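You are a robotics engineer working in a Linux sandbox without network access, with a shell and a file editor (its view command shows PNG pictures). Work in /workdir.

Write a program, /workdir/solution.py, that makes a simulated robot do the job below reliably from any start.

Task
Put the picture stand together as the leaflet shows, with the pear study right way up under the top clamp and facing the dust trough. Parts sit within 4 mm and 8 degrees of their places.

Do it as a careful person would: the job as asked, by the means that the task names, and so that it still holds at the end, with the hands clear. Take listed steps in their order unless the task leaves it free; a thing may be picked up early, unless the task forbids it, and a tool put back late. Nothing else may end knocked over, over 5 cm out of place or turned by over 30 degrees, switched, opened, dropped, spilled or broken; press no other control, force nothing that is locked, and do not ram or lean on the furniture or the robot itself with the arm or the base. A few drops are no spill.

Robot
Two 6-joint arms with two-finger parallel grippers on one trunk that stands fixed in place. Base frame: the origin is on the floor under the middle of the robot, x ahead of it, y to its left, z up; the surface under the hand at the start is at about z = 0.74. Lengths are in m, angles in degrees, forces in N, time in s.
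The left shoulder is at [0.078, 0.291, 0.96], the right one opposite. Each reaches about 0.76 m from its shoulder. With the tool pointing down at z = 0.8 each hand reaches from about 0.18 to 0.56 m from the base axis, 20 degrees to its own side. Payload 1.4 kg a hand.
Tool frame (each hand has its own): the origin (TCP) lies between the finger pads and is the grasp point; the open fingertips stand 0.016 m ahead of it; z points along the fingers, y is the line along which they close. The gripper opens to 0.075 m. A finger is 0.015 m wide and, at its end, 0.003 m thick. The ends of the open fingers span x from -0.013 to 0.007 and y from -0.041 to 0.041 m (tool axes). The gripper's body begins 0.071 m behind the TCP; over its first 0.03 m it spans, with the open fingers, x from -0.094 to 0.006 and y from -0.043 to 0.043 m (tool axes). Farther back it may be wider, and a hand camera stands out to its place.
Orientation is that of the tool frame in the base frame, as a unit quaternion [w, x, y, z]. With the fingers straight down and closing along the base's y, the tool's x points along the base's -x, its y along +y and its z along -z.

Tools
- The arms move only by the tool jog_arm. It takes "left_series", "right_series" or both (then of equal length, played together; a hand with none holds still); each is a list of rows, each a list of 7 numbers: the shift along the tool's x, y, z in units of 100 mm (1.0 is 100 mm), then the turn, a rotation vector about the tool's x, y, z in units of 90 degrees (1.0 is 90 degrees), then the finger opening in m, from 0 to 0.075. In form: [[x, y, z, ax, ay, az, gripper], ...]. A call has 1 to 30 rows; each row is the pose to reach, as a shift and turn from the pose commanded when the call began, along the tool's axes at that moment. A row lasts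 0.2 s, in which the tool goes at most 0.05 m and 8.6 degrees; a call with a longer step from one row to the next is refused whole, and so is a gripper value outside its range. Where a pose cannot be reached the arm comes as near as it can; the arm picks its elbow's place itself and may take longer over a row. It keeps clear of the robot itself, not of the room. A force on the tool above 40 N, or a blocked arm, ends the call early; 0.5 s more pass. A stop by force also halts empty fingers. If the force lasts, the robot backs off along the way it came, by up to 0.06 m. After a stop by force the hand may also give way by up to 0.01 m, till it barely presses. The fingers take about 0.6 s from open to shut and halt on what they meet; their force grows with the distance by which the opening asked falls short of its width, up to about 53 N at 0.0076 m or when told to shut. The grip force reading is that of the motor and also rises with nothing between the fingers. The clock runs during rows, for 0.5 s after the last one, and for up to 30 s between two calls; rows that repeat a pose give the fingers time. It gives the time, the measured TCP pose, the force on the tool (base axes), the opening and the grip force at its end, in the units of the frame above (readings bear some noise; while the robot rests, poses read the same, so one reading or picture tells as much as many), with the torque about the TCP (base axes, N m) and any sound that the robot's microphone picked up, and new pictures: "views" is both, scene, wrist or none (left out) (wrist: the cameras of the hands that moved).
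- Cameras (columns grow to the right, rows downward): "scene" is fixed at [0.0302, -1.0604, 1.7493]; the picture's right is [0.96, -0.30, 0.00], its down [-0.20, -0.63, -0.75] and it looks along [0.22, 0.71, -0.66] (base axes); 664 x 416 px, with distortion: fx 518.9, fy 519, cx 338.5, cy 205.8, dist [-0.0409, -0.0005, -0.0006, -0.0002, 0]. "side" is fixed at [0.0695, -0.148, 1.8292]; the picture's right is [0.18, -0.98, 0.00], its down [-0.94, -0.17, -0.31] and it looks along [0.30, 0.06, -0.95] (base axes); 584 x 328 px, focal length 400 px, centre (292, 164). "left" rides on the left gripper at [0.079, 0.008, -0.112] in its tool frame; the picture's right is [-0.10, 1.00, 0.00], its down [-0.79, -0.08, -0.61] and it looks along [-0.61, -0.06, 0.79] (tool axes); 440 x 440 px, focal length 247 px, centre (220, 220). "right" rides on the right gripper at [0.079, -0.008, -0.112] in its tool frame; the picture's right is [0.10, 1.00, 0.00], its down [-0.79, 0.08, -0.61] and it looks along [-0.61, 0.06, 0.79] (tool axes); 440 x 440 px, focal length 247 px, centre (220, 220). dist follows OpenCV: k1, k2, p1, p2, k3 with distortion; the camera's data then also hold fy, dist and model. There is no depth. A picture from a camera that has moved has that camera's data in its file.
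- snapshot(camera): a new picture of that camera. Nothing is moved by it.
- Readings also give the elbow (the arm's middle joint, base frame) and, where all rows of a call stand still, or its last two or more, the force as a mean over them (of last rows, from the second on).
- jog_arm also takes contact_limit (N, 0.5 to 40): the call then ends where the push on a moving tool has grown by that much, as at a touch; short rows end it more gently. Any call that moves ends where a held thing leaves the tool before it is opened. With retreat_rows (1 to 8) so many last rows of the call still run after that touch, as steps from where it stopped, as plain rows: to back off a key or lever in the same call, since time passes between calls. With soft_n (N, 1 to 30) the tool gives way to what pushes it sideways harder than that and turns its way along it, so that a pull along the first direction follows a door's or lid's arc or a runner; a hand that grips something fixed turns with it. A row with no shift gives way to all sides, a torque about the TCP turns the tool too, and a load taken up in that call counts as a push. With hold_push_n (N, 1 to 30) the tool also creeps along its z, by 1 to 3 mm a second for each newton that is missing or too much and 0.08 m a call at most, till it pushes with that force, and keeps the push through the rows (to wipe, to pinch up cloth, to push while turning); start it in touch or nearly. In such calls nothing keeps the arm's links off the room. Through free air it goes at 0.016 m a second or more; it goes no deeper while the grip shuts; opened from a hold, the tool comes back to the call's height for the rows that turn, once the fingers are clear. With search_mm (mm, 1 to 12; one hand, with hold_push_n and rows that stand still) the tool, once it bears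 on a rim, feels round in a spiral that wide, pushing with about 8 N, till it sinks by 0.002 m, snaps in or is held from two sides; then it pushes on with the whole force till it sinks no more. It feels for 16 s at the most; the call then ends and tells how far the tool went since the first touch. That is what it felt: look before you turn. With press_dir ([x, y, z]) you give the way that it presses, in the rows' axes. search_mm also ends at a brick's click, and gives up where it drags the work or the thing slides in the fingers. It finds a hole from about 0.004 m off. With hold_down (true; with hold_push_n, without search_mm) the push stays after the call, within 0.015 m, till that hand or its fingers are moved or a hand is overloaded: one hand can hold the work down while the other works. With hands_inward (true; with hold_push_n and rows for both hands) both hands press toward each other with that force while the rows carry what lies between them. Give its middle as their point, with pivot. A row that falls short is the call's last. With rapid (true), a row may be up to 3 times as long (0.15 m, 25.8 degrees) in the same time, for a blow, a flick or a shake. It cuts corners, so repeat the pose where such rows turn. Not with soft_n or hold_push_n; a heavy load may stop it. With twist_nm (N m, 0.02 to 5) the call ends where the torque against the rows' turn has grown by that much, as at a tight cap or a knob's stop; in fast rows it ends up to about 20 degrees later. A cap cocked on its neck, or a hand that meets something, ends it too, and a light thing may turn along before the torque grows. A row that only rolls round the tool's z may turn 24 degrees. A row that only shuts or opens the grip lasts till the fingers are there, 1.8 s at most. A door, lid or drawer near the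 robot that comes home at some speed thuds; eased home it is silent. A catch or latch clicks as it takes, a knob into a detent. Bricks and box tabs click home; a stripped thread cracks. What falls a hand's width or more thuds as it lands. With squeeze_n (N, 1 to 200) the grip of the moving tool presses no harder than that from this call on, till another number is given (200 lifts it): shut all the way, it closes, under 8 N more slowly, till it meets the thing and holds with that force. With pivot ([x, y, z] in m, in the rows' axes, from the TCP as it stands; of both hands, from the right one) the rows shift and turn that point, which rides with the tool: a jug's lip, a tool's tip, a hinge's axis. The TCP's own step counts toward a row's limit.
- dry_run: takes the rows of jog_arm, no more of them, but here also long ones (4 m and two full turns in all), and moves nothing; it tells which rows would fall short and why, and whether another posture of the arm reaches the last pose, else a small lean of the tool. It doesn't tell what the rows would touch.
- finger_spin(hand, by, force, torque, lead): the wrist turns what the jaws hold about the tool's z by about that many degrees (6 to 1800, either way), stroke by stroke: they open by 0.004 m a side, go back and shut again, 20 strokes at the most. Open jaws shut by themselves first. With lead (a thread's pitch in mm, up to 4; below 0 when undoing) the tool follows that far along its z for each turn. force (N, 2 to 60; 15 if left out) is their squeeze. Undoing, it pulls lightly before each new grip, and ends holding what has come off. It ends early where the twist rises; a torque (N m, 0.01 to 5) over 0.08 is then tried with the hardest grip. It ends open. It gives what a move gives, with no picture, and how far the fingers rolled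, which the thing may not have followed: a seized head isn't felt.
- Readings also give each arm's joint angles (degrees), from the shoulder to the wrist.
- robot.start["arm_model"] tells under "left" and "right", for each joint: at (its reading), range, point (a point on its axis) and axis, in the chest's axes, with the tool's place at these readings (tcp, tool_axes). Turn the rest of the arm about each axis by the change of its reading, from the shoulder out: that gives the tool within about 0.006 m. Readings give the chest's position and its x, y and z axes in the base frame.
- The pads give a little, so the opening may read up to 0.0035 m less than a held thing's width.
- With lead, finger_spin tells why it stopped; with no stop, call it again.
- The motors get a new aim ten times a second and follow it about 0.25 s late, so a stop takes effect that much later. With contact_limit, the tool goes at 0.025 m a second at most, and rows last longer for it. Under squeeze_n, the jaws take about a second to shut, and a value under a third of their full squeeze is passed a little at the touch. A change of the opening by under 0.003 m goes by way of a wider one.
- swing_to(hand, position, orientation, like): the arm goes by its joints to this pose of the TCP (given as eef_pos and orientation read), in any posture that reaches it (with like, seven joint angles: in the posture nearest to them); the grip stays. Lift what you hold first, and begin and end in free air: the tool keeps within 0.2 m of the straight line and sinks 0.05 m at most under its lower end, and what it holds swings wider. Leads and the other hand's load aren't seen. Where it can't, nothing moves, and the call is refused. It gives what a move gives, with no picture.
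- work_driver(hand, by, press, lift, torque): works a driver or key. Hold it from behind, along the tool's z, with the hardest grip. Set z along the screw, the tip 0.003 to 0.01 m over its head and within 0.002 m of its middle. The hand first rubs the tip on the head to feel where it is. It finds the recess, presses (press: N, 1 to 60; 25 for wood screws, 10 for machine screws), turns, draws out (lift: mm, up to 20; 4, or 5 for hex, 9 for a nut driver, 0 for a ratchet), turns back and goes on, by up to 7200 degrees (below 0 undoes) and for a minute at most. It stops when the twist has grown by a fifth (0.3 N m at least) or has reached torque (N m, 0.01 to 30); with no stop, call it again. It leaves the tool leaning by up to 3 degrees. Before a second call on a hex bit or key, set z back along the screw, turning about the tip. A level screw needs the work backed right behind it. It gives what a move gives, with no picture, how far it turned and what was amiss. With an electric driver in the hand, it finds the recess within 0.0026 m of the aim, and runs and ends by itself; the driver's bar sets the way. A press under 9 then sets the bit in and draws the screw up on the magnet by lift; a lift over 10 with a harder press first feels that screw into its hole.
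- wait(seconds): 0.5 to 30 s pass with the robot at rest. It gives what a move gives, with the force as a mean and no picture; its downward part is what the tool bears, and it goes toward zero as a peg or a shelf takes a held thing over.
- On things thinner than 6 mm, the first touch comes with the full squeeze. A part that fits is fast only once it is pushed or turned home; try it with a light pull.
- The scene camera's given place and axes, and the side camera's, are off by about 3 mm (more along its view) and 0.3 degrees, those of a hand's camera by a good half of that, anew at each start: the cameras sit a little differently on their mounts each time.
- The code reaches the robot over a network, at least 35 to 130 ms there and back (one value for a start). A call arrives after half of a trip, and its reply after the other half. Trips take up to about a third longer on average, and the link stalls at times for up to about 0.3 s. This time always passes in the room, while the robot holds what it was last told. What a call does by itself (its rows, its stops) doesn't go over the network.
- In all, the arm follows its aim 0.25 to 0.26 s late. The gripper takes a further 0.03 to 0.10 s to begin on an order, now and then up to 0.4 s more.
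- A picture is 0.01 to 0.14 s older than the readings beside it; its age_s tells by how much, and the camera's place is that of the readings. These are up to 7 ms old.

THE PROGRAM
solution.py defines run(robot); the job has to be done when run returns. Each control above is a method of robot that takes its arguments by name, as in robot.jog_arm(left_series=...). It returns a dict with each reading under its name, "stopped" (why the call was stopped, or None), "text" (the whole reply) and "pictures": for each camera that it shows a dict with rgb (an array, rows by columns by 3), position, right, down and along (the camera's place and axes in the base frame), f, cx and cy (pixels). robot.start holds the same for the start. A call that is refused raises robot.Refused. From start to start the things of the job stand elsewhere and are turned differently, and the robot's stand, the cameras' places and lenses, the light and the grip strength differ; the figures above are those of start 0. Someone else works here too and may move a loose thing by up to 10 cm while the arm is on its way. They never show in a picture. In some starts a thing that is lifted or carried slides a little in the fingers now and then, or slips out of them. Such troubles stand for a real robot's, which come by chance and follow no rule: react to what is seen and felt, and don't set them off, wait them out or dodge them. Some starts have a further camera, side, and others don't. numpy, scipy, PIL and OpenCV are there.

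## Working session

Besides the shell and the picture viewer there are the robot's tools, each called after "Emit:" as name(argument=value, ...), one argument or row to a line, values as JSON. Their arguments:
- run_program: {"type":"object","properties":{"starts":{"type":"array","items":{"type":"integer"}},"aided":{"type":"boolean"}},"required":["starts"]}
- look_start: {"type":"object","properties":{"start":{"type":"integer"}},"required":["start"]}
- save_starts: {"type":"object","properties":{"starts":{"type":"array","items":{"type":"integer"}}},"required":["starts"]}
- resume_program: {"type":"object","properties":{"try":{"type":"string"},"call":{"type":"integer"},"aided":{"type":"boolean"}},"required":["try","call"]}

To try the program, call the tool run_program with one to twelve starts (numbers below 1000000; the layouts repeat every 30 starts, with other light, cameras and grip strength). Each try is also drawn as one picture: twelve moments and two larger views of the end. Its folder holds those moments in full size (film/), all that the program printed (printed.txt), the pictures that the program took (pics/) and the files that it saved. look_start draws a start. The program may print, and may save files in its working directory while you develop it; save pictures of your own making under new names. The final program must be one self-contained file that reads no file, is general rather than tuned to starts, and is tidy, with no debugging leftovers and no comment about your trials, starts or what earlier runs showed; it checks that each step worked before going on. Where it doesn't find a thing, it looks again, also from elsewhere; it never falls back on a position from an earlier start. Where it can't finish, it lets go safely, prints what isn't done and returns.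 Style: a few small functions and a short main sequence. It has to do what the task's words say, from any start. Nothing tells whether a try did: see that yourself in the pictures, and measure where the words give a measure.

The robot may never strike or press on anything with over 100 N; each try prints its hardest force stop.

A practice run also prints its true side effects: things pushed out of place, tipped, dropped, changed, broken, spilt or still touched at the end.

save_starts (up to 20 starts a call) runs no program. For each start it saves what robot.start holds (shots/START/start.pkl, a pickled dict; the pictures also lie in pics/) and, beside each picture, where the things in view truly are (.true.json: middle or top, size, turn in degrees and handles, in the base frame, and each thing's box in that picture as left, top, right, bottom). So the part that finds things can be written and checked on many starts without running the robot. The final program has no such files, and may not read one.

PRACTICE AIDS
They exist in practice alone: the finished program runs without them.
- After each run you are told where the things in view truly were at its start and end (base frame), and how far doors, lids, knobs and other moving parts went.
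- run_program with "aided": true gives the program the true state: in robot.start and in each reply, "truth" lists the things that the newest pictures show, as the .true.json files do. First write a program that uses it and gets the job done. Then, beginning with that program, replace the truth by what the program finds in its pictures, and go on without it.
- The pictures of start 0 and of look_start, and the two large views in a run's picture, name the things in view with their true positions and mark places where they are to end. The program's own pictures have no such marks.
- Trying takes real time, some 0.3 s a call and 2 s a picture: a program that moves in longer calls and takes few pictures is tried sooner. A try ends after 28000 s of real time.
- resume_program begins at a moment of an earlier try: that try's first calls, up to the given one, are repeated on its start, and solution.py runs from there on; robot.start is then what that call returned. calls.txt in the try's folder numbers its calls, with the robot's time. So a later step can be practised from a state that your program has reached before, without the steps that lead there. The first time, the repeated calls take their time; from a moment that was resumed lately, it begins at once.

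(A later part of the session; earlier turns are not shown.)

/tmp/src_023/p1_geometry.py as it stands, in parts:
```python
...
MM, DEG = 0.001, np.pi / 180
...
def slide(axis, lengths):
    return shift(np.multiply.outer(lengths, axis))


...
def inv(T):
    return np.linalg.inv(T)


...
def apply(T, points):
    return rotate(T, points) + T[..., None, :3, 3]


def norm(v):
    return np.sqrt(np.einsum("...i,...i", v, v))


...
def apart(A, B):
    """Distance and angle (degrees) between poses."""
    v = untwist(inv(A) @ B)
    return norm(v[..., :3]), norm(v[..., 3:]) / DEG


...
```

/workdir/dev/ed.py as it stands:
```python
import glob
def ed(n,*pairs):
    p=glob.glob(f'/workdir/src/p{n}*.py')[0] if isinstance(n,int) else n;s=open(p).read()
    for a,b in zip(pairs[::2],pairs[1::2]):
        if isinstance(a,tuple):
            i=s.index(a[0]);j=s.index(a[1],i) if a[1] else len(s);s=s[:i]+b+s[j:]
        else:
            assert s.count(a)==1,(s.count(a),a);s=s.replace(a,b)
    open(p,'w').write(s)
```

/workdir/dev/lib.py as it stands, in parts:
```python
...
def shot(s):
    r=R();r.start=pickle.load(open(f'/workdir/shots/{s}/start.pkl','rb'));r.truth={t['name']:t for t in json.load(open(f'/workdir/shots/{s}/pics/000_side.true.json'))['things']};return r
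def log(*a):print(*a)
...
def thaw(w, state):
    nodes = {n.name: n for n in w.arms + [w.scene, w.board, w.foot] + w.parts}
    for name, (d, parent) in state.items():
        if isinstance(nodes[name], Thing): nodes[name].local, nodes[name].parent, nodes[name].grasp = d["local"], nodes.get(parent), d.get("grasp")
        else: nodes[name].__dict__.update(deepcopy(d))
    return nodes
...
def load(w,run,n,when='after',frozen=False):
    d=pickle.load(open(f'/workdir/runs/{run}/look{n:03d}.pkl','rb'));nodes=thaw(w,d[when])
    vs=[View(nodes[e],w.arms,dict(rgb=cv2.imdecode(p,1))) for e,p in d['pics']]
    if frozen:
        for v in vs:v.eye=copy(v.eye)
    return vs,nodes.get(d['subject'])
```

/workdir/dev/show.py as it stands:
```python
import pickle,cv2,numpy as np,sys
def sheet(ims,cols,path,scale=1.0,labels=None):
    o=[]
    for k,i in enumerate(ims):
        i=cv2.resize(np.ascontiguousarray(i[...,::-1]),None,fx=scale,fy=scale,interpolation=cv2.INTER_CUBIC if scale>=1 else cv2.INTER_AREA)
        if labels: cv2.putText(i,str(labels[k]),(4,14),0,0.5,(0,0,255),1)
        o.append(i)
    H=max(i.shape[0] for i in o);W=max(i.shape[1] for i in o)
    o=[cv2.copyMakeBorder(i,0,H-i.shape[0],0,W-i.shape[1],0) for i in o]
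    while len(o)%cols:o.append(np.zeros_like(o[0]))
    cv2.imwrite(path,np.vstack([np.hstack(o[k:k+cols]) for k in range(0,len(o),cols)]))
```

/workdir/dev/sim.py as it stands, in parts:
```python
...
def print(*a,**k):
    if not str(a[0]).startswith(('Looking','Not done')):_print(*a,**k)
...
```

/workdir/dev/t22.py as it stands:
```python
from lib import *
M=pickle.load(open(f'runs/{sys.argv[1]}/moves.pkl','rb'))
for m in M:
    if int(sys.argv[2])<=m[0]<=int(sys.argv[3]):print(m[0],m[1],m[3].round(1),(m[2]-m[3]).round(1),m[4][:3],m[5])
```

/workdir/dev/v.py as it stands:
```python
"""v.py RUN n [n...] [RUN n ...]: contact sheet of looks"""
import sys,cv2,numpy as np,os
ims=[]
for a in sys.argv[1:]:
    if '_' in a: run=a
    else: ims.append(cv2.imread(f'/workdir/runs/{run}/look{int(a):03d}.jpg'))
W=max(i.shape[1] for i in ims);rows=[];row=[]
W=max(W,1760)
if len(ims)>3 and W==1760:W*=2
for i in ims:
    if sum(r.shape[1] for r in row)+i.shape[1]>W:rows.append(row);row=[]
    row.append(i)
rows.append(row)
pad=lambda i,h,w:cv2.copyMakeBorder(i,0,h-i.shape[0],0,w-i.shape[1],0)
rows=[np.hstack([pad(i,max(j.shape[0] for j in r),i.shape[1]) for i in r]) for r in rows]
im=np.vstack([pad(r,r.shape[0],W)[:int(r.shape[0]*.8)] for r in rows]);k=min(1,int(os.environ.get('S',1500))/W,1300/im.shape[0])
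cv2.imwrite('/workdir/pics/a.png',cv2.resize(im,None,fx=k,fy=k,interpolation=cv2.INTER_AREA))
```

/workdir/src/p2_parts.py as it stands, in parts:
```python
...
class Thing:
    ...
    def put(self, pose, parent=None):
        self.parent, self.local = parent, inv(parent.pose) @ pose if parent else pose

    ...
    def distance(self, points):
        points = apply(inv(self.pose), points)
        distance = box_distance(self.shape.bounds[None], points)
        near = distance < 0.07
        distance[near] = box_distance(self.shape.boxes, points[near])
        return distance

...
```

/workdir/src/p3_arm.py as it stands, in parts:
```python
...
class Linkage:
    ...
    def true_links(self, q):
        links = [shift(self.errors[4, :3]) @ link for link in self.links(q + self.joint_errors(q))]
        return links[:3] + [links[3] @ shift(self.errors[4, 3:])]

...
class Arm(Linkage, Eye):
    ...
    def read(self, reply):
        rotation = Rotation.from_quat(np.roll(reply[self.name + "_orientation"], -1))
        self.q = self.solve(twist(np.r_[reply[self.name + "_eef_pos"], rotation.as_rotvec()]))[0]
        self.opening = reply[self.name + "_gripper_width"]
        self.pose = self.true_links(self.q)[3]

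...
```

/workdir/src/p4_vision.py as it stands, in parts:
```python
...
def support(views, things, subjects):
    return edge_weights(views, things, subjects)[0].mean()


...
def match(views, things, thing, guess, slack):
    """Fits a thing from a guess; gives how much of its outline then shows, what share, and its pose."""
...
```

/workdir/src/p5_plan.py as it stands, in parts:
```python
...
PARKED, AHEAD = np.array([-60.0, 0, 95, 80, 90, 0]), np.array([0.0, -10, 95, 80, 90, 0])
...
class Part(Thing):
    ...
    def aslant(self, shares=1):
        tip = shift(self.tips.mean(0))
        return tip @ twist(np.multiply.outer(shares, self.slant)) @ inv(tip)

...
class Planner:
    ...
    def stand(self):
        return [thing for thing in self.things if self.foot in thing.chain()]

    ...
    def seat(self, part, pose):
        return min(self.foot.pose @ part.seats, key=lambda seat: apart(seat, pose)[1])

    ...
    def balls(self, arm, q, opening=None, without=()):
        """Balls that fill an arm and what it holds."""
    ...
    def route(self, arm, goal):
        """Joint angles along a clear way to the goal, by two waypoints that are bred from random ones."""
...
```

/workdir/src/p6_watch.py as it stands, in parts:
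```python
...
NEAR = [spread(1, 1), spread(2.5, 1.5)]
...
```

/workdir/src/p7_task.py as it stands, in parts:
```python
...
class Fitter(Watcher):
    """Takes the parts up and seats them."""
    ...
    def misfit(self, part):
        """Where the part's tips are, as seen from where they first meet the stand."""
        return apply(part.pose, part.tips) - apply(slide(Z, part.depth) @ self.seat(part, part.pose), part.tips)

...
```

```bash
cd /workdir; W=180 X='orient|match|presence' dev/l 024_start31 548 625 | head -50;  W=180 X='orient|match|presence' dev/l 024_start47 548 706 | head -70
```

```text
[548 757s] ========= pear study state 548 real 1197
[548 757s] placing cost 3.0969
[559 780s] look 47 ['left', 'right'] ('pear study', [0.72, 0.76])
[559 780s] in hand [-0.4  0.1  0.0  0.1 -0.6 -0.1] 0.0042
[561 782s] before look [-3.3  0.7  9.8 -3.2  0.7 10.1]
[564 783s] look 48 ['left', 'right'] ('pear study', [0.75, 0.78])
[564 783s] in hand [-0.0  0.2  0.5  0.2 -0.2 -0.1] 0.0042
[564 783s] after look [-2.6 -0.8 10.3 -2.2 -0.8  9.1] lean [-0.00 -0.00 -0.00]
[570 788s] touch [-3.7  0.4  0.3 -3.2  0.4  0.7]
[572 793s] swept [-2.7  1.1 -0.7 -2.5  1.1 -0.7]
[574 797s] righted [-1.9 -0.1 -7.8 -1.7 -0.1 -8.5]
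[577 798s] look 49 ['left', 'right'] ('pear study', [0.62, 0.78])
[577 798s] in hand [-0.5  0.2 -0.6  0.2 -0.8 -0.1] 0.0042
[577 798s] seen [-1.8  0.3 -7.7 -1.6  0.3 -6.9] [ 0.3  0.8 -0.1]
[579 800s] down [-1.1  0.7 -9.4 -1.2  0.7 -8.6] wanted -8
[592 817s] look 50 ['left', 'right'] ('pear study', [0.42, 0.52])
[592 817s] seated 0.49 0.71 [ 4.1  0.1 -0.4 -0.4  3.1 -0.0] foot [19.8  0.3 -0.9 -0.2  0.1 -0.4]
[592 817s] ========= pear study state 592 real 1316
[592 817s] approach 5.9 right pad[1, 45, 43] z[0.14, -0.0, -0.99] x[-0.0, 1.0, -0.0]
[613 858s] look 51 ['left', 'right'] ('pear study', [0.74, 0.76])
[617 862s] grasp error [ 1.2 -0.8  1.0  0.6 -0.2 -0.0]
[619 863s] closed 0.0046 [ 0.7 -8.3  2.2  2.1  0.1 -0.1]
[621 865s] dragged 0.0039
[548 652s] look 43 ['left', 'right'] ('pear study', [0.83, 0.71])
[548 652s] in hand [-1.6  0.9 -1.3  0.2  0.3 -0.2] 0.0045
[548 652s] ========= pear study state 548 real 1082
[548 652s] placing cost 3.1341
[559 677s] look 44 ['left', 'right'] ('pear study', [0.79, 0.68])
[559 677s] in hand [-1.2  0.9 -1.5  0.0  0.5 -0.2] 0.0045
[567 682s] before look [-3.1  0.8 11.5 -3.6  0.8 11.7]
[570 684s] look 45 ['left', 'right'] ('pear study', [0.78, 0.73])
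[570 684s] in hand [-1.1  1.0 -0.8  0.1  0.4 -0.2] 0.0045
[570 684s] after look [-2.1  0.8 10.6 -2.6  0.8 10.6] lean [-0.00 -0.00 -0.00]
[574 687s] touch [-2.4  0.5  0.6 -2.8  0.5  0.9]
[576 693s] swept [-1.2  3.0 -8.7 -2.1  3.0 -8.1]
[578 696s] righted [ -2.5   0.9 -11.3  -2.6   0.9 -10.8]
[581 697s] look 46 ['left', 'right'] ('pear study', [0.75, 0.56])
[581 697s] in hand [-1.5  1.2 -0.6  0.1 -0.1 -0.1] 0.0045
[581 697s] seen [ -1.3   1.5 -11.5  -1.1   1.4  -9.2] [ 0.7  0.7 -0.0]
[583 699s] down [-1.0  2.0 -9.2 -1.4  2.0 -7.8] wanted -8
[594 708s] look 47 ['left', 'right'] ('pear study', [0.7, 0.77])
[594 708s] seated 0.77 0.78 [-0.3  0.5 -0.8  0.2  0.4 -0.0] foot [20.2  0.3 -1.8 -0.2 -0.3  0.1]
[594 708s] ========= top clamp state 594 real 1175
[594 708s] approach 6.0 left pad[0, 35, 12] z[0.0, -0.87, -0.5] x[-0.0, 0.5, -0.87]
[613 745s] look 48 ['left', 'right'] ('top clamp', [0.63, 0.8])
[619 750s] grasp error [ 1.6 -0.5  0.6  0.1  0.3 -0.3]
[621 751s] closed 0.0495 [ 1.5 -0.5  0.6  0.0  0.2 -0.2]
[628 756s] look 49 ['left', 'right'] ('top clamp', [0.44, 0.75])
[628 756s] in hand [-2.0 -0.6  1.4  0.2 -0.3  0.5] 0.0495
[628 756s] facing 41
[628 756s] ========= top clamp state 628 real 1239
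[628 756s] placing cost 3.5422
[639 778s] look 50 ['left', 'right'] ('top clamp', [0.46, 0.74])
[639 778s] in hand [-1.5  1.6  0.8 -0.3  5.6  0.2] 0.0495
[639 778s] facing 31
[647 784s] before look [-4.4 -0.9  9.0 -3.7 -0.9  8.5]
[650 785s] look 51 ['left', 'right'] ('top clamp', [0.52, 0.77])
[650 785s] in hand [-1.5  0.4  1.1  0.0  5.9 -0.0] 0.0495
[650 785s] facing 39
[650 785s] after look [-7.7 -2.6 10.6 -6.2 -2.6 10.3] lean [ 1.5 -1.4  0.0]
[660 792s] touch [-3.0 -0.8  1.6 -2.9 -0.8  1.8]
[662 798s] swept [  4.5   2.1 -12.3   1.7   2.1  -7.8]
[664 801s] righted [  2.1   2.9 -31.0  -0.2   2.8 -26.6]
[667 802s] look 52 ['left', 'right'] ('top clamp', [0.51, 0.73])
[667 802s] in hand [-2.1  0.4  1.8 -0.2  5.8  0.1] 0.0495
[667 802s] facing 20
[667 802s] seen [  4.5   1.1 -32.0   1.4   1.0 -26.2] [2.0 1.4 1.0]
[669 805s] down [  2.1   0.1 -27.8   1.8   0.1 -29.9] wanted -42
[674 807s] look 53 ['left', 'right'] ('top clamp', [0.44, 0.75])
[676 809s] down [  3.6  -2.5 -26.4   4.3  -2.6 -31.3] wanted -42
[681 812s] look 54 ['left', 'right'] ('top clamp', [0.48, 0.72])
[683 814s] down [  1.7  -1.1 -27.2   2.3  -1.2 -30.7] wanted -42
[688 816s] look 55 ['left', 'right'] ('top clamp', [0.49, 0.74])
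[690 819s] down [  1.1  -1.2 -27.6   1.1  -1.2 -30.8] wanted -42
[695 821s] look 56 ['left', 'right'] ('top clamp', [0.51, 0.73])
[706 831s] look 57 ['left', 'right'] ('top clamp', [0.12, 0.37])
[706 831s] seated 0.33 0.71 [ 4.2 -1.0  9.5 -0.1  6.8 -0.3] foot [20.5 -0.2 -2.1  0.1 -1.2  0.2]
[706 831s] ========= top clamp state 706 real 1411
[706 831s] approach 2.8 right pad[0, 0, 2] z[-0.0, 0.71, -0.71] x[0.0, -0.71, -0.71]
```

```bash
cd /workdir; S=1500 ./py dev/v.py 024_start47 47 51 53 57
```

```text
(no output)
```

View /workdir/pics/a.png

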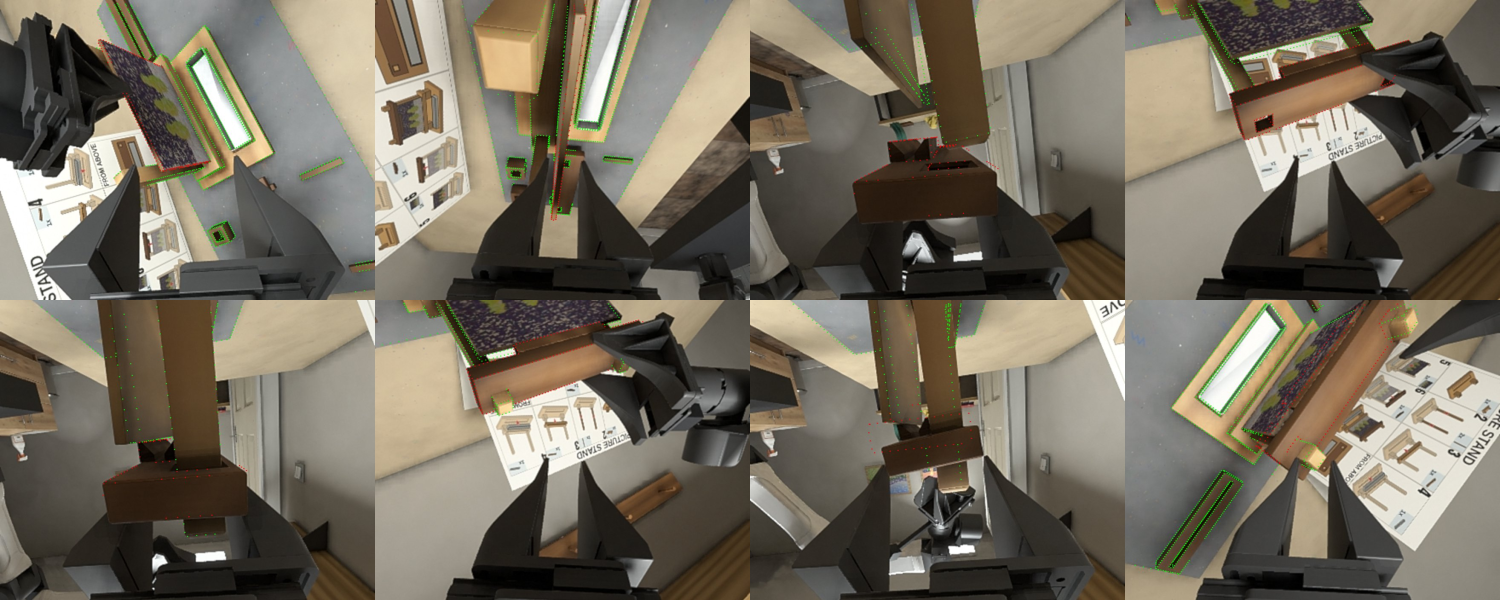

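```bash
cd /workdir; cat > dev/t45.py <<'E'
exec(open('/workdir/dev/lib.py').read())
ims=[]
for n,(x0,y0) in((50,(130,110)),(51,(130,100)),(53,(130,110))):
    d=pickle.load(open(f'/workdir/runs/024_start47/look{n:03d}.pkl','rb'));im=cv2.imdecode(d['pics'][0][1],1)[y0:y0+120,x0:x0+120]
    ims.append(cv2.resize((255*(im/255*1.8).clip(0,1)**.6).astype(np.uint8),None,fx=4,fy=4,interpolation=cv2.INTER_CUBIC))
cv2.imwrite('/workdir/pics/a.png',np.hstack(ims)[...,::-1])
E
./py dev/t45.py; grep -h -A0 "^\[.*seated" runs/0[12][08249]_*/log.txt | head -0; for r in runs/018* runs/020* runs/022* runs/024*; do awk '/========= pear/{p=1} /========= top/{p=0} p&&/seated/{print FILENAME, $0}' $r/log.txt 2>/dev/null | cut -c6-100; done
```

```text
018_start0/log.txt [350 692s] seated 0.77 0.7 [-1.2  0.8 -0.7  0.5  1.4  0.1] foot [20.2  0.0 -
018_start15/log.txt [355 676s] seated 0.76 0.78 [-0.4  0.1 -1.4  0.3  0.4 -0.0] foot [20.2  0.1
018_start21/log.txt [462 847s] seated 0.79 0.79 [-0.0  0.3 -0.4  0.0 -0.2  0.3] foot [20.4 -0.4
018_start27/log.txt [309 642s] seated 0.79 0.82 [-0.1  0.6 -1.4  0.1 -0.1 -0.1] foot [20.3 -0.1
018_start5/log.txt [320 673s] seated 0.77 0.8 [-0.3 -0.2 -1.1  0.2  0.0 -0.1] foot [20.3  0.4 -
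020_start31/log.txt [348 700s] seated 0.75 0.75 [-0.1 -0.4 -0.0 -0.5  0.2 -0.0] foot [19.7 -0.2
020_start32/log.txt [340 720s] seated 0.75 0.76 [-0.2 -0.2 -0.8 -0.1  0.2 -0.1] foot [20.3 -0.3
020_start33/log.txt [441 938s] seated 0.8 0.83 [ 0.0 -0.7 -1.3 -0.0  0.1  0.1] foot [20.4  0.3 
020_start34/log.txt [307 644s] seated 0.76 0.78 [ 0.1 -0.9 -0.2 -0.3  0.0  0.1] foot [20.2 -0.6
020_start40/log.txt [330 712s] seated 0.74 0.71 [ 0.6 -2.4  1.1 -1.4 -0.7 -0.2] foot [20.2  0.1
020_start41/log.txt [314 631s] seated 0.69 0.73 [-0.5  0.9 -1.8  0.5 -0.1  0.1] foot [20.3  0.0
020_start42/log.txt [297 618s] seated 0.75 0.76 [ 0.3  0.2 -0.4  0.2  0.2 -0.1] foot [20.2  0.1
020_start43/log.txt     raise Trouble(f"the {part.name} could not be seated")
020_start43/log.txt <run_path>.Trouble: the pear study could not be seated
022_start36/log.txt [610 795s] seated 0.8 0.81 [-0.3  0.2 -1.0  0.3  0.2  0.0] foot [19.9 -0.4 
022_start37/log.txt [595 771s] seated 0.82 0.84 [-0.4  0.2 -1.2 -0.1  0.1  0.1] foot [19.9 -0.1
022_start38/log.txt [542 747s] seated 0.77 0.77 [-0.5  0.5 -0.3 -0.1  0.2 -0.0] foot [20.2 -0.6
022_start40/log.txt [524 675s] seated 0.74 0.75 [-0.2  0.2 -0.5  0.2 -0.0  0.1] foot [21.0  0.0
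022_start41/log.txt [559 660s] seated 0.72 0.7 [-0.3  2.0  1.8  0.9 -0.3  0.1] foot [20.3 -1.1 
022_start43/log.txt [625 791s] seated 0.78 0.79 [-0.1  0.1 -1.7  0.1  0.4  0.0] foot [20.1  0.0
022_start50/log.txt [613 795s] seated 0.8 0.82 [-0.2  0.3 -1.1  0.1  0.3 -0.0] foot [19.9 -0.1 
022_start53/log.txt [708 934s] seated 0.81 0.82 [-0.2  0.4 -0.7  0.1  0.4  0.1] foot [20.2 -0.2
024_start31/log.txt [592 817s] seated 0.49 0.71 [ 4.1  0.1 -0.4 -0.4  3.1 -0.0] foot [19.8  0.3
024_start35/log.txt [571 782s] seated 0.8 0.81 [-0.3  1.1 -1.6  0.7  0.1 -0.1] foot [19.8  0.3 
024_start39/log.txt [503 633s] seated 0.76 0.77 [-0.0  0.3 -0.8  0.0  0.4  0.0] foot [20.5 -0.0
024_start43/log.txt [633 793s] seated 0.77 0.77 [-0.2  1.2 -0.2 -0.2  0.2  0.2] foot [20.3  0.5
024_start44/log.txt [531 705s] seated 0.81 0.81 [ 0.1 -0.3  2.4 -0.2  0.5  0.2] foot [20.1 -0.1
024_start45/log.txt [564 747s] seated 0.76 0.77 [-0.3  0.4 -0.5 -0.3  0.1  0.3] foot [20.2 -0.3
024_start47/log.txt [594 708s] seated 0.77 0.78 [-0.3  0.5 -0.8  0.2  0.4 -0.0] foot [20.2  0.3
024_start68/log.txt [735 1022s] seated 0.79 0.79 [-0.0 -0.1  0.6 -0.2  0.3  0.2] foot [20.3  0.
```

View /workdir/pics/a.png

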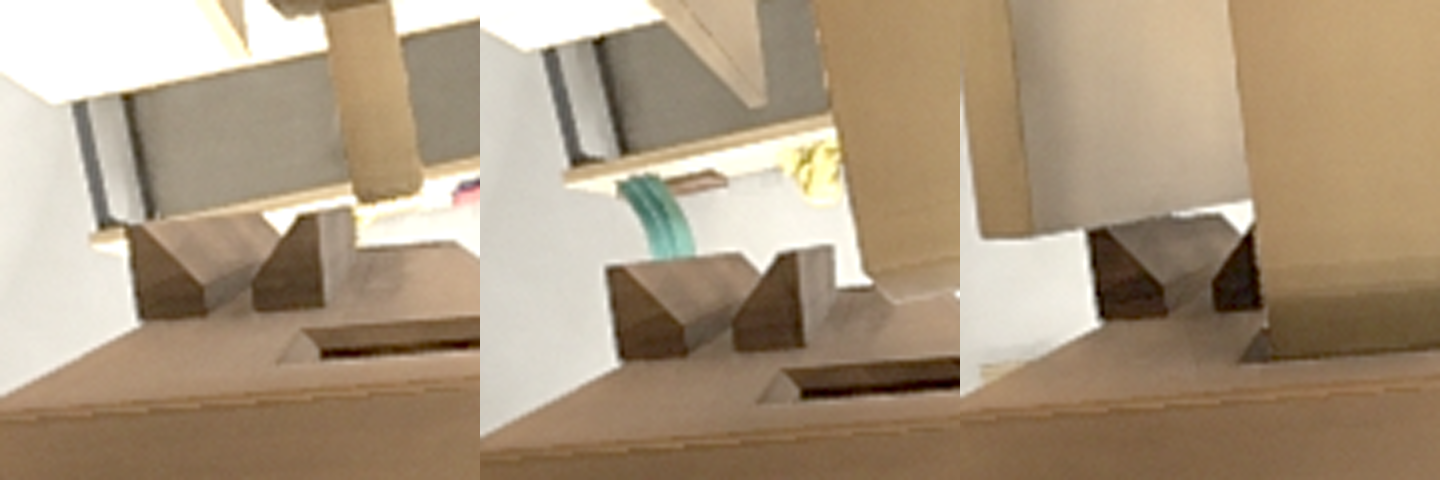

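```bash
cd /workdir; sed -n '18,60p' dev/lib.py
```

```text
from copy import deepcopy
def thaw(w, state):
    nodes = {n.name: n for n in w.arms + [w.scene, w.board, w.foot] + w.parts}
    for name, (d, parent) in state.items():
        if isinstance(nodes[name], Thing): nodes[name].local, nodes[name].parent, nodes[name].grasp = d["local"], nodes.get(parent), d.get("grasp")
        else: nodes[name].__dict__.update(deepcopy(d))
    return nodes
def keep(*a):pass
def load(w,run,n,when='after',frozen=False):
    d=pickle.load(open(f'/workdir/runs/{run}/look{n:03d}.pkl','rb'));nodes=thaw(w,d[when])
    vs=[View(nodes[e],w.arms,dict(rgb=cv2.imdecode(p,1))) for e,p in d['pics']]
    if frozen:
        for v in vs:v.eye=copy(v.eye)
    return vs,nodes.get(d['subject'])
```

```bash
cd /workdir; cat > dev/t46.py <<'E'
exec(open('/workdir/dev/lib.py').read())
for run in sys.argv[1:]:
  w=Fitter(shot(int(run.split('start')[1])%30));st=w.parts[4];out=[]
  for f in sorted(glob.glob(run+'/look*.pkl')):
    d=pickle.load(open(f,'rb'))
    if d['after']['pear study'][1]!='foot':continue
    n=int(f[-7:-4]);vs,_=load(w,run.split('/')[1],n,frozen=True);seat=w.seat(st,st.pose)
    A=np.arange(-7,7.1,.5);S=[]
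    for a in A:
        st.put(seat@st.aslant(-a/4),w.foot);S.append(support(vs,w.things,[st]))
    out.append('%d:%.1f(%d/%d)'%(n,A[np.argmax(S)],100*max(S),100*S[14]))
  print(run[5:],*out[:9])
E
./py dev/t46.py runs/024_start{47,31,35,39,43,44,45,68} runs/022_start{36,37,38,40,41,43,50,53}; ./py dev/t22.py 024_start47 594 640 | cut -c1-150
```

```text
024_start47 47:0.0(74/74) 48:-4.0(67/40) 49:-4.0(50/41) 50:-3.5(53/31) 51:-4.5(58/31) 52:-3.0(67/40) 53:-3.0(68/42) 54:-2.5(60/45) 55:-3.0(59/38)
024_start31 50:3.5(57/39) 51:4.0(66/42) 52:-7.0(58/17) 53:-7.0(0/0) 54:-6.0(48/28) 55:-7.0(0/0) 56:-7.0(53/27) 57:-7.0(53/27) 58:-7.0(61/28)
024_start35 48:0.0(76/76) 49:2.0(62/60) 50:2.0(63/60) 51:-0.5(72/67) 52:-0.5(68/63) 53:-0.5(63/61) 54:-0.5(64/62) 55:-0.5(69/61)
024_start39 42:0.0(62/62) 43:-0.5(62/61) 44:1.0(12/11) 45:1.5(13/12) 46:-6.0(29/16) 47:-7.0(0/0) 48:0.5(61/56) 49:0.5(61/56) 50:0.5(51/40)
024_start43 48:0.0(67/67) 49:0.0(65/65) 50:0.0(79/79) 51:1.5(56/39) 52:-7.0(0/0) 53:-7.0(0/0) 54:-2.5(61/57) 55:-2.5(61/57) 56:1.0(55/34)
024_start44 45:0.0(63/63) 46:5.0(61/53) 47:0.0(64/64) 48:0.5(65/64) 49:-2.5(61/44) 50:-7.0(0/0) 51:-7.0(0/0) 52:-7.0(0/0) 53:-7.0(0/0)
024_start45 43:0.0(64/64) 44:0.0(66/66) 45:0.0(67/67) 46:-1.0(53/47) 47:-0.5(64/58) 48:-7.0(0/0) 49:0.0(59/59) 50:0.0(59/59) 51:6.5(58/53)
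024_start68 66:0.0(67/67) 67:0.0(69/69) 68:0.0(69/69) 69:0.0(71/71) 70:0.0(72/72) 71:-0.5(60/55) 72:-0.5(66/61) 73:0.0(74/74)
022_start36 47:0.0(74/74) 48:0.0(71/71) 49:-7.0(0/0) 50:0.0(72/72) 51:-7.0(6/3) 52:-7.0(0/0) 53:-2.5(65/58) 54:-2.5(65/58) 55:0.0(69/69)
022_start37 46:0.0(69/69) 47:1.5(67/62) 48:-0.5(65/62) 49:-5.5(1/0) 50:-6.5(14/10) 51:-7.0(0/0) 52:-3.0(36/31) 53:-3.0(36/31) 54:-7.0(0/0)
022_start38 45:0.0(69/69) 46:-0.5(58/55) 47:0.0(59/59) 48:-0.5(75/67) 49:0.0(70/70) 50:0.0(68/68) 51:-0.5(56/54)
022_start40 43:0.0(68/68) 44:-1.5(28/27) 45:-7.0(0/0) 46:2.0(49/25) 47:-2.5(32/23) 48:-7.0(0/0) 49:0.5(64/57) 50:0.5(64/57) 51:-7.0(0/0)
022_start41 44:0.0(63/63) 45:-0.5(61/55) 46:-0.5(64/59) 47:1.0(61/56) 48:0.0(59/59) 49:0.0(65/65) 50:0.0(61/61) 51:2.5(55/49) 52:0.0(65/65)
022_start43 49:0.0(59/59) 50:-0.5(65/64) 51:-0.5(64/59) 52:0.0(67/67) 53:0.0(65/65) 54:0.0(70/70) 55:0.0(73/73)
022_start50 49:0.0(69/69) 50:0.0(71/71) 51:-0.5(65/64) 52:0.0(77/77) 53:0.0(79/79) 54:-0.5(68/48) 55:0.0(73/73)
022_start53 57:0.0(70/70) 58:0.0(67/67) 59:0.0(60/60) 60:0.0(48/48) 61:0.0(73/73) 62:0.0(70/70) 63:0.0(76/76) 64:0.0(66/66) 65:-0.5(61/45)
596 left [-60.2   0.2  95.5  80.   89.8   0.2] [-0.1 -0.8  0.2  0.5  0.8 -0.7] [1.2 0.6 0.4] 0.0675
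600 right [-60.4   0.4  94.9  80.3  89.8  -0.3] [ 0.1 -1.   0.8 -0.8  0.8 -0.2] [ 2.3 -2.6  1.3] 0.0223
602 left [-60.3   0.1  95.6  80.1  89.8   0.1] [-0.  -0.7  0.1  0.4  0.8 -0.6] [1.3 1.7 1.2] 0.0675
606 left [  -8.2   50.2   85.3   61.3   30.7 -104.8] [-0.1  0.9  0.9 -0.1  0.9  1.2] [-1.3 -0.8  1.2] 0.0675
610 right [  47.9   26.2   71.9   46.5   78.  -101.3] [ 0.4  1.1  0.4 -0.4 -0.3 -0.6] [0.4 0.2 1. ] 0.0223
615 left [  -6.3   50.1   88.    56.5   30.8 -101.4] [ 0.3 -0.1  0.9 -1.1  0.8  0.9] [ 1.4 -0.2  0. ] 0.0675
617 left [ -3.3  50.   91.5  48.2  30.7 -95.6] [ 0.3 -0.7  0.6 -1.2 -0.9  1.1] [ 2.9  1.1 -0.2] 0.0675
619 left [ -3.2  50.   91.6  47.3  30.6 -94.7] [ 0.3 -1.1  0.5 -0.7 -1.2  0.6] [ 2.9  1.5 -0.8] 0.0675
621 left [ -3.2  50.   91.7  47.1  30.5 -94.6] [ 0.3 -1.1  0.4 -0.6 -1.1  0.5] [1.4 0.7 0.6] 0.0495
623 left [ -3.3  50.1  91.5  47.5  30.6 -94.9] [ 0.  -0.5  0.  -0.2 -1.2  0.3] [-0.1  0.2 -0.3] 0.0495
625 left [ -3.5  40.5  97.   46.1  30.4 -94.9] [-0.1 -1.7  0.4 -0.3 -2.2 -0.8] [ 4.1  0.6 -2. ] 0.0495
632 right [-60.   -0.3  95.1  79.9  90.    0.1] [-0.3  0.9  0.6 -0.4  0.6  0.5] [0.7 0.  1.3] 0.0223
634 left [ 28.7  43.5  46.6  49.2  42.9 -44.1] [ 0.3 -2.   2.1 -3.1  0.3  0.7] [ 4.1 -1.1  0.2] 0.0495
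636 right [ 4.1 -4.1 92.3 42.3 63.7 18.1] [ 0.6 -0.6 -0.5 -1.  -0.6  0.8] [ 0.9  0.  -0.5] 0.0223
```

```bash
cd /workdir; sed -n '596,602p' runs/024_start47/calls.txt | cut -c1-300; ls runs/024_start47 | grep -v "look\|state"; grep -h "approach" runs/024_start47/log.txt | sed -n 5p; cat dev/t37.py; ./py dev/t37.py 024_start47 state594
```

```text
596 714.4 s jog_arm
597 714.9 s dry_run
598 721.5 s jog_arm
599 721.5 s dry_run
600 724.3 s jog_arm
601 724.3 s dry_run
602 725.1 s jog_arm
calls.txt
film
film.png
log.txt
moves.pkl
pics
printed.txt
solution.py
[512 604s] approach 4.1 right pad[0, 0, 43] z[-0.0, 0.26, -0.97] x[0.0, -0.97, -0.26]
exec(open('dev/lib.py').read())
run,n=sys.argv[1],int(sys.argv[2]);w=Fitter(shot(int(run.split('start')[1])%30));thaw(w,pickle.load(open(f'runs/{run}/state{n}.pkl','rb'))[1])
names=np.array(['up']*3+['fore']*4+['wrist']*2+['fing']*36+['rail']*9+['body']*3+['stalk']*3+['cam'])
for a in w.arms:
    c,r=a.bulk();oc,orr=w.other(a).bulk();print(a.name,a.q,a.pose[:3,3],'cam',c[-1])
    print('  ',sorted((round((t.distance(c)-r).min()/MM),t.name,str(names[(t.distance(c)-r).argmin()])) for t in w.things+w.scenery)[:4])
    d=cdist(c,oc)-r[:,None]-orr;print('  ',sorted((round(d[names==x][:,names==y].min()/MM),str(x+'-'+y)) for x in set(names) for y in set(names))[:4])Traceback (most recent call last):
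  File "/workdir/dev/t37.py", line 2, in <module>
    run,n=sys.argv[1],int(sys.argv[2]);w=Fitter(shot(int(run.split('start')[1])%30));thaw(w,pickle.load(open(f'runs/{run}/state{n}.pkl','rb'))[1])
                      ~~~^^^^^^^^^^^^^
ValueError: invalid literal for int() with base 10: 'state594'
```

```bash
cd /workdir; ./py dev/t37.py 024_start47 594; ./py dev/t22.py 024_start47 582 594 | cut -c1-150; cat > dev/t47.py <<'E'
exec(open('dev/lib.py').read())
w=Fitter(shot(17));thaw(w,pickle.load(open(f'runs/024_start47/state594.pkl','rb'))[1]);st=w.parts[4]
for a in w.arms:
  for _ in range(3):
    P=w.route(a,PARKED);c,r=w.balls(a,P);print(a.name,((st.distance(c)-r).min(1)[:12]/MM).round(),(apply(inv(st.pose),a.true_links(P[:7])[3][:,:3,3])/MM).round().tolist())
  a.q=PARKED
E
./py dev/t47.py
```

```text
left [21.7  17.44 89.35 46.57 60.2  88.19] [0.41 0.02 1.02] cam [0.34 0.03 1.15]
   [(59, 'trunk', 'fore'), (65, 'left upright', 'fing'), (88, 'pear study', 'fing'), (187, 'foot', 'fing')]
   [(42, 'fing-fing'), (45, 'fing-rail'), (85, 'fing-body'), (87, 'rail-rail')]
right [ 26.12  41.46  47.73  77.17  77.53 -64.52] [ 0.48 -0.12  0.97] cam [ 0.48 -0.24  1.07]
   [(9, 'pear study', 'fing'), (49, 'right upright', 'fing'), (53, 'left upright', 'fing'), (55, 'trunk', 'up')]
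   [(42, 'fing-fing'), (45, 'rail-fing'), (85, 'body-fing'), (87, 'rail-rail')]
583 right [ 27.4  41.2  57.   68.   77.8 -63.1] [ 0.1 -1.3  0.1  0.4  1.2  0. ] [ 3.3  2.  -0.9] 0.0045
585 right [ 27.3  41.3  57.   68.   77.7 -63.1] [ 0.  -0.5 -0.3 -0.2  0.1 -0. ] [-1.1 -1.4 -1.7] 0.0045
587 right [ 27.2  41.3  57.1  68.   77.5 -63.3] [ 0.1 -0.  -0.   0.   0.1  0.2] [-1.7 -0.4 -0.5] 0.0223
589 right [ 26.2  41.4  47.8  77.1  77.5 -64.5] [-0.5  2.  -2.3  1.5 -0.4 -0.6] [-6.4 -3.4 -2.9] 0.0223
591 left [21.7 17.5 89.3 46.7 60.1 88. ] [-0.4  1.  -1.4 -0.5  1.1  0.5] [-3.5 -0.4 -1.3] 0.0675
left [ 88.  89.  96. 110. 136. 171. 214. 262. 311. 359. 405. 446.] [[-71.0, 128.0, 140.0], [-66.0, 141.0, 140.0], [-60.0, 162.0, 138.0], [-53.0, 191.0, 137.0], [-48.0, 228.0, 135.0], [-46.0, 272.0, 132.0], [-49.0, 319.0, 130.0]]
left [ 88.  88.  88.  90.  99. 121. 166. 228. 300. 372. 436. 486.] [[-72.0, 123.0, 141.0], [-72.0, 125.0, 141.0], [-70.0, 130.0, 140.0], [-65.0, 143.0, 139.0], [-57.0, 169.0, 138.0], [-49.0, 209.0, 135.0], [-44.0, 266.0, 132.0]]
left [ 88.  88.  88.  90.  99. 121. 166. 228. 300. 372. 436. 486.] [[-72.0, 123.0, 141.0], [-72.0, 125.0, 141.0], [-70.0, 130.0, 140.0], [-65.0, 143.0, 139.0], [-57.0, 169.0, 138.0], [-49.0, 209.0, 135.0], [-44.0, 266.0, 132.0]]
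right [ 8.  8. 11. 16. 25. 36. 46. 54. 60. 64. 65. 65.] [[-3.0, -13.0, 87.0], [-7.0, -14.0, 89.0], [-14.0, -16.0, 93.0], [-23.0, -18.0, 97.0], [-33.0, -23.0, 100.0], [-44.0, -29.0, 103.0], [-55.0, -36.0, 105.0]]
right [  9.   8.  11.  16.  23.  32.  41.  50.  61.  71.  88. 126.] [[-2.0, -11.0, 87.0], [-5.0, -7.0, 89.0], [-10.0, -0.0, 93.0], [-15.0, 6.0, 99.0], [-19.0, 9.0, 105.0], [-21.0, 7.0, 113.0], [-19.0, -1.0, 122.0]]
right [  8.   9.  13.  22.  33.  46.  63.  91. 124. 145. 175. 209.] [[-3.0, -15.0, 87.0], [-7.0, -20.0, 91.0], [-15.0, -29.0, 96.0], [-25.0, -42.0, 102.0], [-36.0, -61.0, 108.0], [-50.0, -85.0, 113.0], [-65.0, -113.0, 116.0]]
```

```bash
cd /workdir; grep "seated" runs/024_start47/log.txt | tail -6 | cut -c1-140; tail -22 runs/024_start47/log.txt | cut -c1-150 | head -14;  grep -h "seated" runs/022_*/log.txt runs/024_*/log.txt | awk '$5-$4>.085' | cut -c1-80 | head -30
```

```text
[706 831s] seated 0.33 0.71 [ 4.2 -1.0  9.5 -0.1  6.8 -0.3] foot [20.5 -0.2 -2.1  0.1 -1.2  0.2]
[778 904s] seated 0.46 0.62 [ 5.9 -1.2  9.3  0.1  6.2  0.2] foot [20.5 -0.1 -1.5 -0.3 -0.8  0.0]
[850 975s] seated 0.43 0.75 [ 1.9  1.2 10.5  0.7  6.1  0.2] foot [20.0  0.4 -1.2 -0.5 -0.6 -0.2]
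[920 1044s] seated 0.4 0.66 [3.9 2.2 8.1 0.5 6.2 0.3] foot [19.9  0.4 -0.6 -0.0 -0.2 -0.2]
[988 1113s] seated 0.33 0.68 [ 1.0 -0.1  9.2 -0.3  7.0 -0.3] foot [20.2  0.4 -0.8  0.1 -0.1  0.0]
[1054 1177s] seated 0.66 0.77 [-2.6  0.9 10.3 -0.2  4.6 -0.3] foot [20.3  0.3 -1.7 -0.1  1.1  0.1]
[1038 1167s] match [(72, 0.78), (72, 0.78), (72, 0.78), (72, 0.78), (72, 0.78)]
[1038 1167s] look 85 ['left', 'right'] ('top clamp', [0.75, 0.7])
[1040 1169s] down [ -2.6   1.1 -33.0  -1.9   1.1 -28.1] wanted -42
[1045 1171s] orient left [0.79] [-0.3  0.2  0.1 -0.0 -0.0 -0.0]
[1045 1171s] orient right [0.78] [-0.2  0.1 -0.3 -0.0  0.0 -0.0]
[1045 1171s] match [(70, 0.77), (70, 0.77), (70, 0.77), (69, 0.76), (70, 0.77)]
[1045 1171s] look 86 ['left', 'right'] ('top clamp', [0.75, 0.68])
[1054 1177s] orient left [0.78] [-0.1  0.2 -0.0 -0.0  0.0  0.0]
[1054 1177s] orient right [0.69] [ 1.9  0.1  0.2 -0.1  0.1 -0.3]
[1054 1177s] match [(39, 0.57)]
[1054 1177s] look 87 ['left', 'right'] ('top clamp', [0.73, 0.49])
[1054 1177s] seated 0.66 0.77 [-2.6  0.9 10.3 -0.2  4.6 -0.3] foot [20.3  0.3 -1.7 -0.1  1.1  0.1]
[1067 1204s] orient left [0.71] [-0.1  1.8 -0.1 -0.3 -0.1  0.0]
[1067 1204s] orient scene [0.77] [ 3.0  7.4  1.8  0.3 -0.1  0.3]
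[773 1019s] seated 0.52 0.66 [-0.1  0.4 -0.1  0.2  4.4 -0.2] foot [19.5 -0.5 -1.
[626 851s] seated 0.57 0.69 [ 0.3 -0.1 -0.3 -0.1  4.4 -0.2] foot [19.8 -0.6 -1.8
[663 872s] seated 0.49 0.72 [ 0.2  0.2 -0.9  0.2  5.5  0.5] foot [20.1  0.2 -0.8
[680 816s] seated 0.58 0.74 [-0.5  0.9  0.2 -0.2  4.6 -0.1] foot [20.0 -0.6 -2.3
[709 896s] seated 0.53 0.69 [-0.3  0.3  0.3 -0.3  4.9 -0.2] foot [19.8  0.4 -1.4
[697 901s] seated 0.52 0.66 [-0.5  0.1 -0.1 -0.3  4.6 -0.3] foot [19.9 -0.2 -1.0
[592 817s] seated 0.49 0.71 [ 4.1  0.1 -0.4 -0.4  3.1 -0.0] foot [19.8  0.3 -0.9
[653 896s] seated 0.6 0.75 [-0.4 -0.3  0.1  0.1  4.9 -0.1] foot [20.0  0.2 -1.8 
[862 1099s] seated 0.67 0.76 [-0.3  0.0 -0.1  0.2  3.7  0.0] foot [20.0  0.4 -1.
[711 949s] seated 0.62 0.72 [-0.2 -0.1 -0.2  0.5  3.9  0.1] foot [20.2 -0.5 -0.9
[756 1000s] seated 0.55 0.68 [-0.3 -0.0 -0.0  0.1  4.3 -0.2] foot [19.7 -0.3 -1.
[706 831s] seated 0.33 0.71 [ 4.2 -1.0  9.5 -0.1  6.8 -0.3] foot [20.5 -0.2 -2.1
[778 904s] seated 0.46 0.62 [ 5.9 -1.2  9.3  0.1  6.2  0.2] foot [20.5 -0.1 -1.5
[850 975s] seated 0.43 0.75 [ 1.9  1.2 10.5  0.7  6.1  0.2] foot [20.0  0.4 -1.2
[920 1044s] seated 0.4 0.66 [3.9 2.2 8.1 0.5 6.2 0.3] foot [19.9  0.4 -0.6 -0.0 
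[988 1113s] seated 0.33 0.68 [ 1.0 -0.1  9.2 -0.3  7.0 -0.3] foot [20.2  0.4 -0.
[1054 1177s] seated 0.66 0.77 [-2.6  0.9 10.3 -0.2  4.6 -0.3] foot [20.3  0.3 -1
```

```bash
cd /workdir; cd dev; python3 - <<'E'
from ed import ed
ed(5,('    def seated(self','    def balls'),'''    def misfit(self, part):
        """Where the part's tips are, as seen from where they first meet the stand."""
        return apply(part.pose, part.tips) - apply(slide(Z, part.depth) @ self.seat(part, part.pose), part.tips)

    def seated(self, part):
        return (part.parent is self.foot and norm(self.misfit(part).mean(0) + part.depth * Z) < 4 * MM
                and apart(self.seat(part, part.pose), part.pose)[1] < 7.5)

''')
ed(7,('    def misfit(self','    def over_seat'),'')
E
cd ..; cat > dev/t48.py <<'E'
exec(open('/workdir/dev/lib.py').read())
import re
for run in sys.argv[1:]:
  w=Fitter(shot(int(run.split('start')[1])%30));L=open(run+'/log.txt').read().splitlines();out=[]
  for a,b in zip(L,L[1:]):
    if '] seated' not in b:continue
    vs,p=load(w,run.split('/')[1],int(a.split()[3]),frozen=True);seat=w.seat(p,p.pose);best=[0,support(vs,w.things,[p])*0]
    for g in slide(Z, np.r_[0,np.arange(0, p.depth + 4 * MM, 4 * MM)]) @ seat:
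        sc,sh,pose=match(vs,w.things,p,g,NEAR[1]);k=int(w.seated(p));best[k]=max(best[k],sh)
    out.append('%s %d/%d'%(p.name.split()[-1][:2],100*best[1],100*best[0]))
  print(run[5:],*out)
E
./py dev/t48.py runs/024_start{47,31,35,39,43,44,45,68} > /tmp/a & ./py dev/t48.py runs/022_start{36,37,38,40,41,43,50,53} > /tmp/b; wait; cat /tmp/a /tmp/b
```

```text
024_start47 up 83/80 up 80/79 le 72/49 tr 66/0 st 78/0 cl 0/70 cl 0/62 cl 0/74 cl 0/65 cl 0/68 cl 70/81
024_start31 up 74/75 up 76/73 le 68/63 tr 66/0 st 72/54
024_start35 up 81/74 up 69/65 le 70/64 tr 69/0 st 80/0 cl 75/35
024_start39 up 79/74 up 85/82 le 72/67 tr 69/0 st 77/69 cl 78/44
024_start43 up 74/73 up 75/71 le 65/69 tr 72/0 st 76/0 cl 76/44
024_start44 up 85/84 up 79/77 le 76/74 tr 71/0 st 84/0 cl 71/38
024_start45 up 80/78 up 84/78 le 72/44 tr 69/0 st 77/0 cl 67/38
024_start68 up 81/79 up 80/75 le 77/66 tr 70/0 st 79/0 cl 66/42
022_start36 up 79/76 up 81/78 le 72/67 tr 70/0 st 80/64 cl 68/35
022_start37 up 79/77 up 84/83 le 73/47 tr 74/64 st 84/0 cl 67/50
022_start38 up 75/71 up 82/77 le 74/57 tr 68/0 st 77/0 cl 70/46
022_start40 up 76/74 up 76/73 le 71/55 tr 60/0 st 75/0 cl 72/44
022_start41 up 78/76 up 76/76 le 75/67 tr 73/0 st 73/0 cl 74/53
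022_start43 up 78/76 up 83/81 le 76/64 tr 64/0 st 78/0 cl 69/49
022_start50 up 82/81 up 71/69 le 67/47 tr 73/0 st 81/0 cl 65/33
022_start53 up 83/79 up 81/79 le 80/59 tr 67/0 st 81/0 cl 68/36
```

```bash
cd /workdir; grep -h "identify ledge\|approach\|closed\|dragged\|presence ledge" runs/024_start68/log.txt | sed -n '1p;6,22p' | cut -c1-170;  W=170 X='orient|match' dev/l 024_start44 216 262 | head -12;  W=170 X='orient|match' dev/l 024_start45 564 600 | sed -n '3,12p'; grep -h "identify top" runs/024_start45/log.txt
```

```text
[36 56s] identify ledge [('ledge', 263, 0.77), ('rough', 183, 0.81)] [237.5 158.8 755.4  -0.3 -11.3   3.0]
[186 251s] approach 4.6 left pad[-1, 0, 7] z[-0.14, 0.5, -0.86] x[-0.0, 0.87, 0.5]
[201 281s] presence ledge 0.29
[251 351s] approach 5.0 left pad[-1, 0, 7] z[-0.14, -0.5, -0.86] x[0.0, -0.87, 0.5]
[266 379s] presence ledge 0.63
[272 383s] closed 0.0504 [-0.2 -0.0 -0.7  0.0  0.1 -0.3]
[274 386s] dragged 0.0503
[316 455s] identify ledge [('ledge', 312, 0.79), ('ledge', 180, 0.66)] [252.8 159.9 756.9   0.0 -19.1  -0.2]
[316 455s] approach 5.4 left pad[-1, 65, 7] z[-0.14, 0.5, -0.86] x[-0.0, 0.87, 0.5]
[331 485s] presence ledge 0.73
[339 490s] closed 0.0499 [ 1.2 -1.9  1.2  0.1 -0.0  0.7]
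[341 494s] dragged 0.0499
[385 560s] identify ledge [('ledge', 342, 0.81), ('ledge', 186, 0.66)] [252.6 163.5 757.0   0.1 -18.1   0.3]
[385 560s] approach 5.2 left pad[-1, 0, 7] z[-0.14, -0.7, -0.7] x[-0.0, 0.71, -0.71]
[400 589s] presence ledge 0.66
[406 594s] closed 0.0496 [ 0.1 -1.6 -0.6  0.2  0.2 -0.4]
[408 597s] dragged 0.0496
[452 661s] identify ledge [('ledge', 288, 0.83), ('ledge', 118, 0.62)] [249.3 165.1 756.9   0.6 -14.5  -3.7]
[216 320s] look 20 ['left', 'right'] ('ledge', [0.68, 0.73])
[216 320s] in hand [-2.3  0.3 -0.3 -0.0 -0.4 -0.0] 0.0496
[216 320s] facing 172
[216 320s] presence ledge 0.63
[216 320s] ========= ledge state 216 real 559
[216 320s] placing cost inf
[218 325s] plan_handover ledge 5.1 pad[0, 95, 7] z[0.0, -0.87, -0.5] x[-0.0, 0.5, -0.87]
[227 339s] look 21 ['left', 'right'] ('ledge', [0.38, 0.72])
[227 339s] in hand [-3.7  0.2  0.6  0.0 -0.3  0.1] 0.0496
[227 339s] facing 131
[227 339s] presence ledge 0.49
[233 350s] look 22 ['left'] None
[564 747s] ========= top clamp state 564 real 1192
[564 747s] approach 6.8 right pad[0, 95, 2] z[-0.0, 0.5, -0.87] x[0.0, -0.87, -0.5]
[583 784s] look 44 ['left', 'right'] ('top clamp', [0.74, 0.67])
[583 784s] presence top clamp 0.67
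[593 791s] grasp error [-0.5 -1.2  0.2  0.0  0.0  0.1]
[595 792s] closed 0.0595 [-0.3  2.0  0.6 -0.5  0.2  0.5]
[595 792s] TROUBLE the fingers missed the top clamp
[38 66s] identify top clamp [('clamp', 234, 0.85), ('rough', 225, 0.74)] [466.1   5.4 768.2  -0.2   0.7  -0.0]
```

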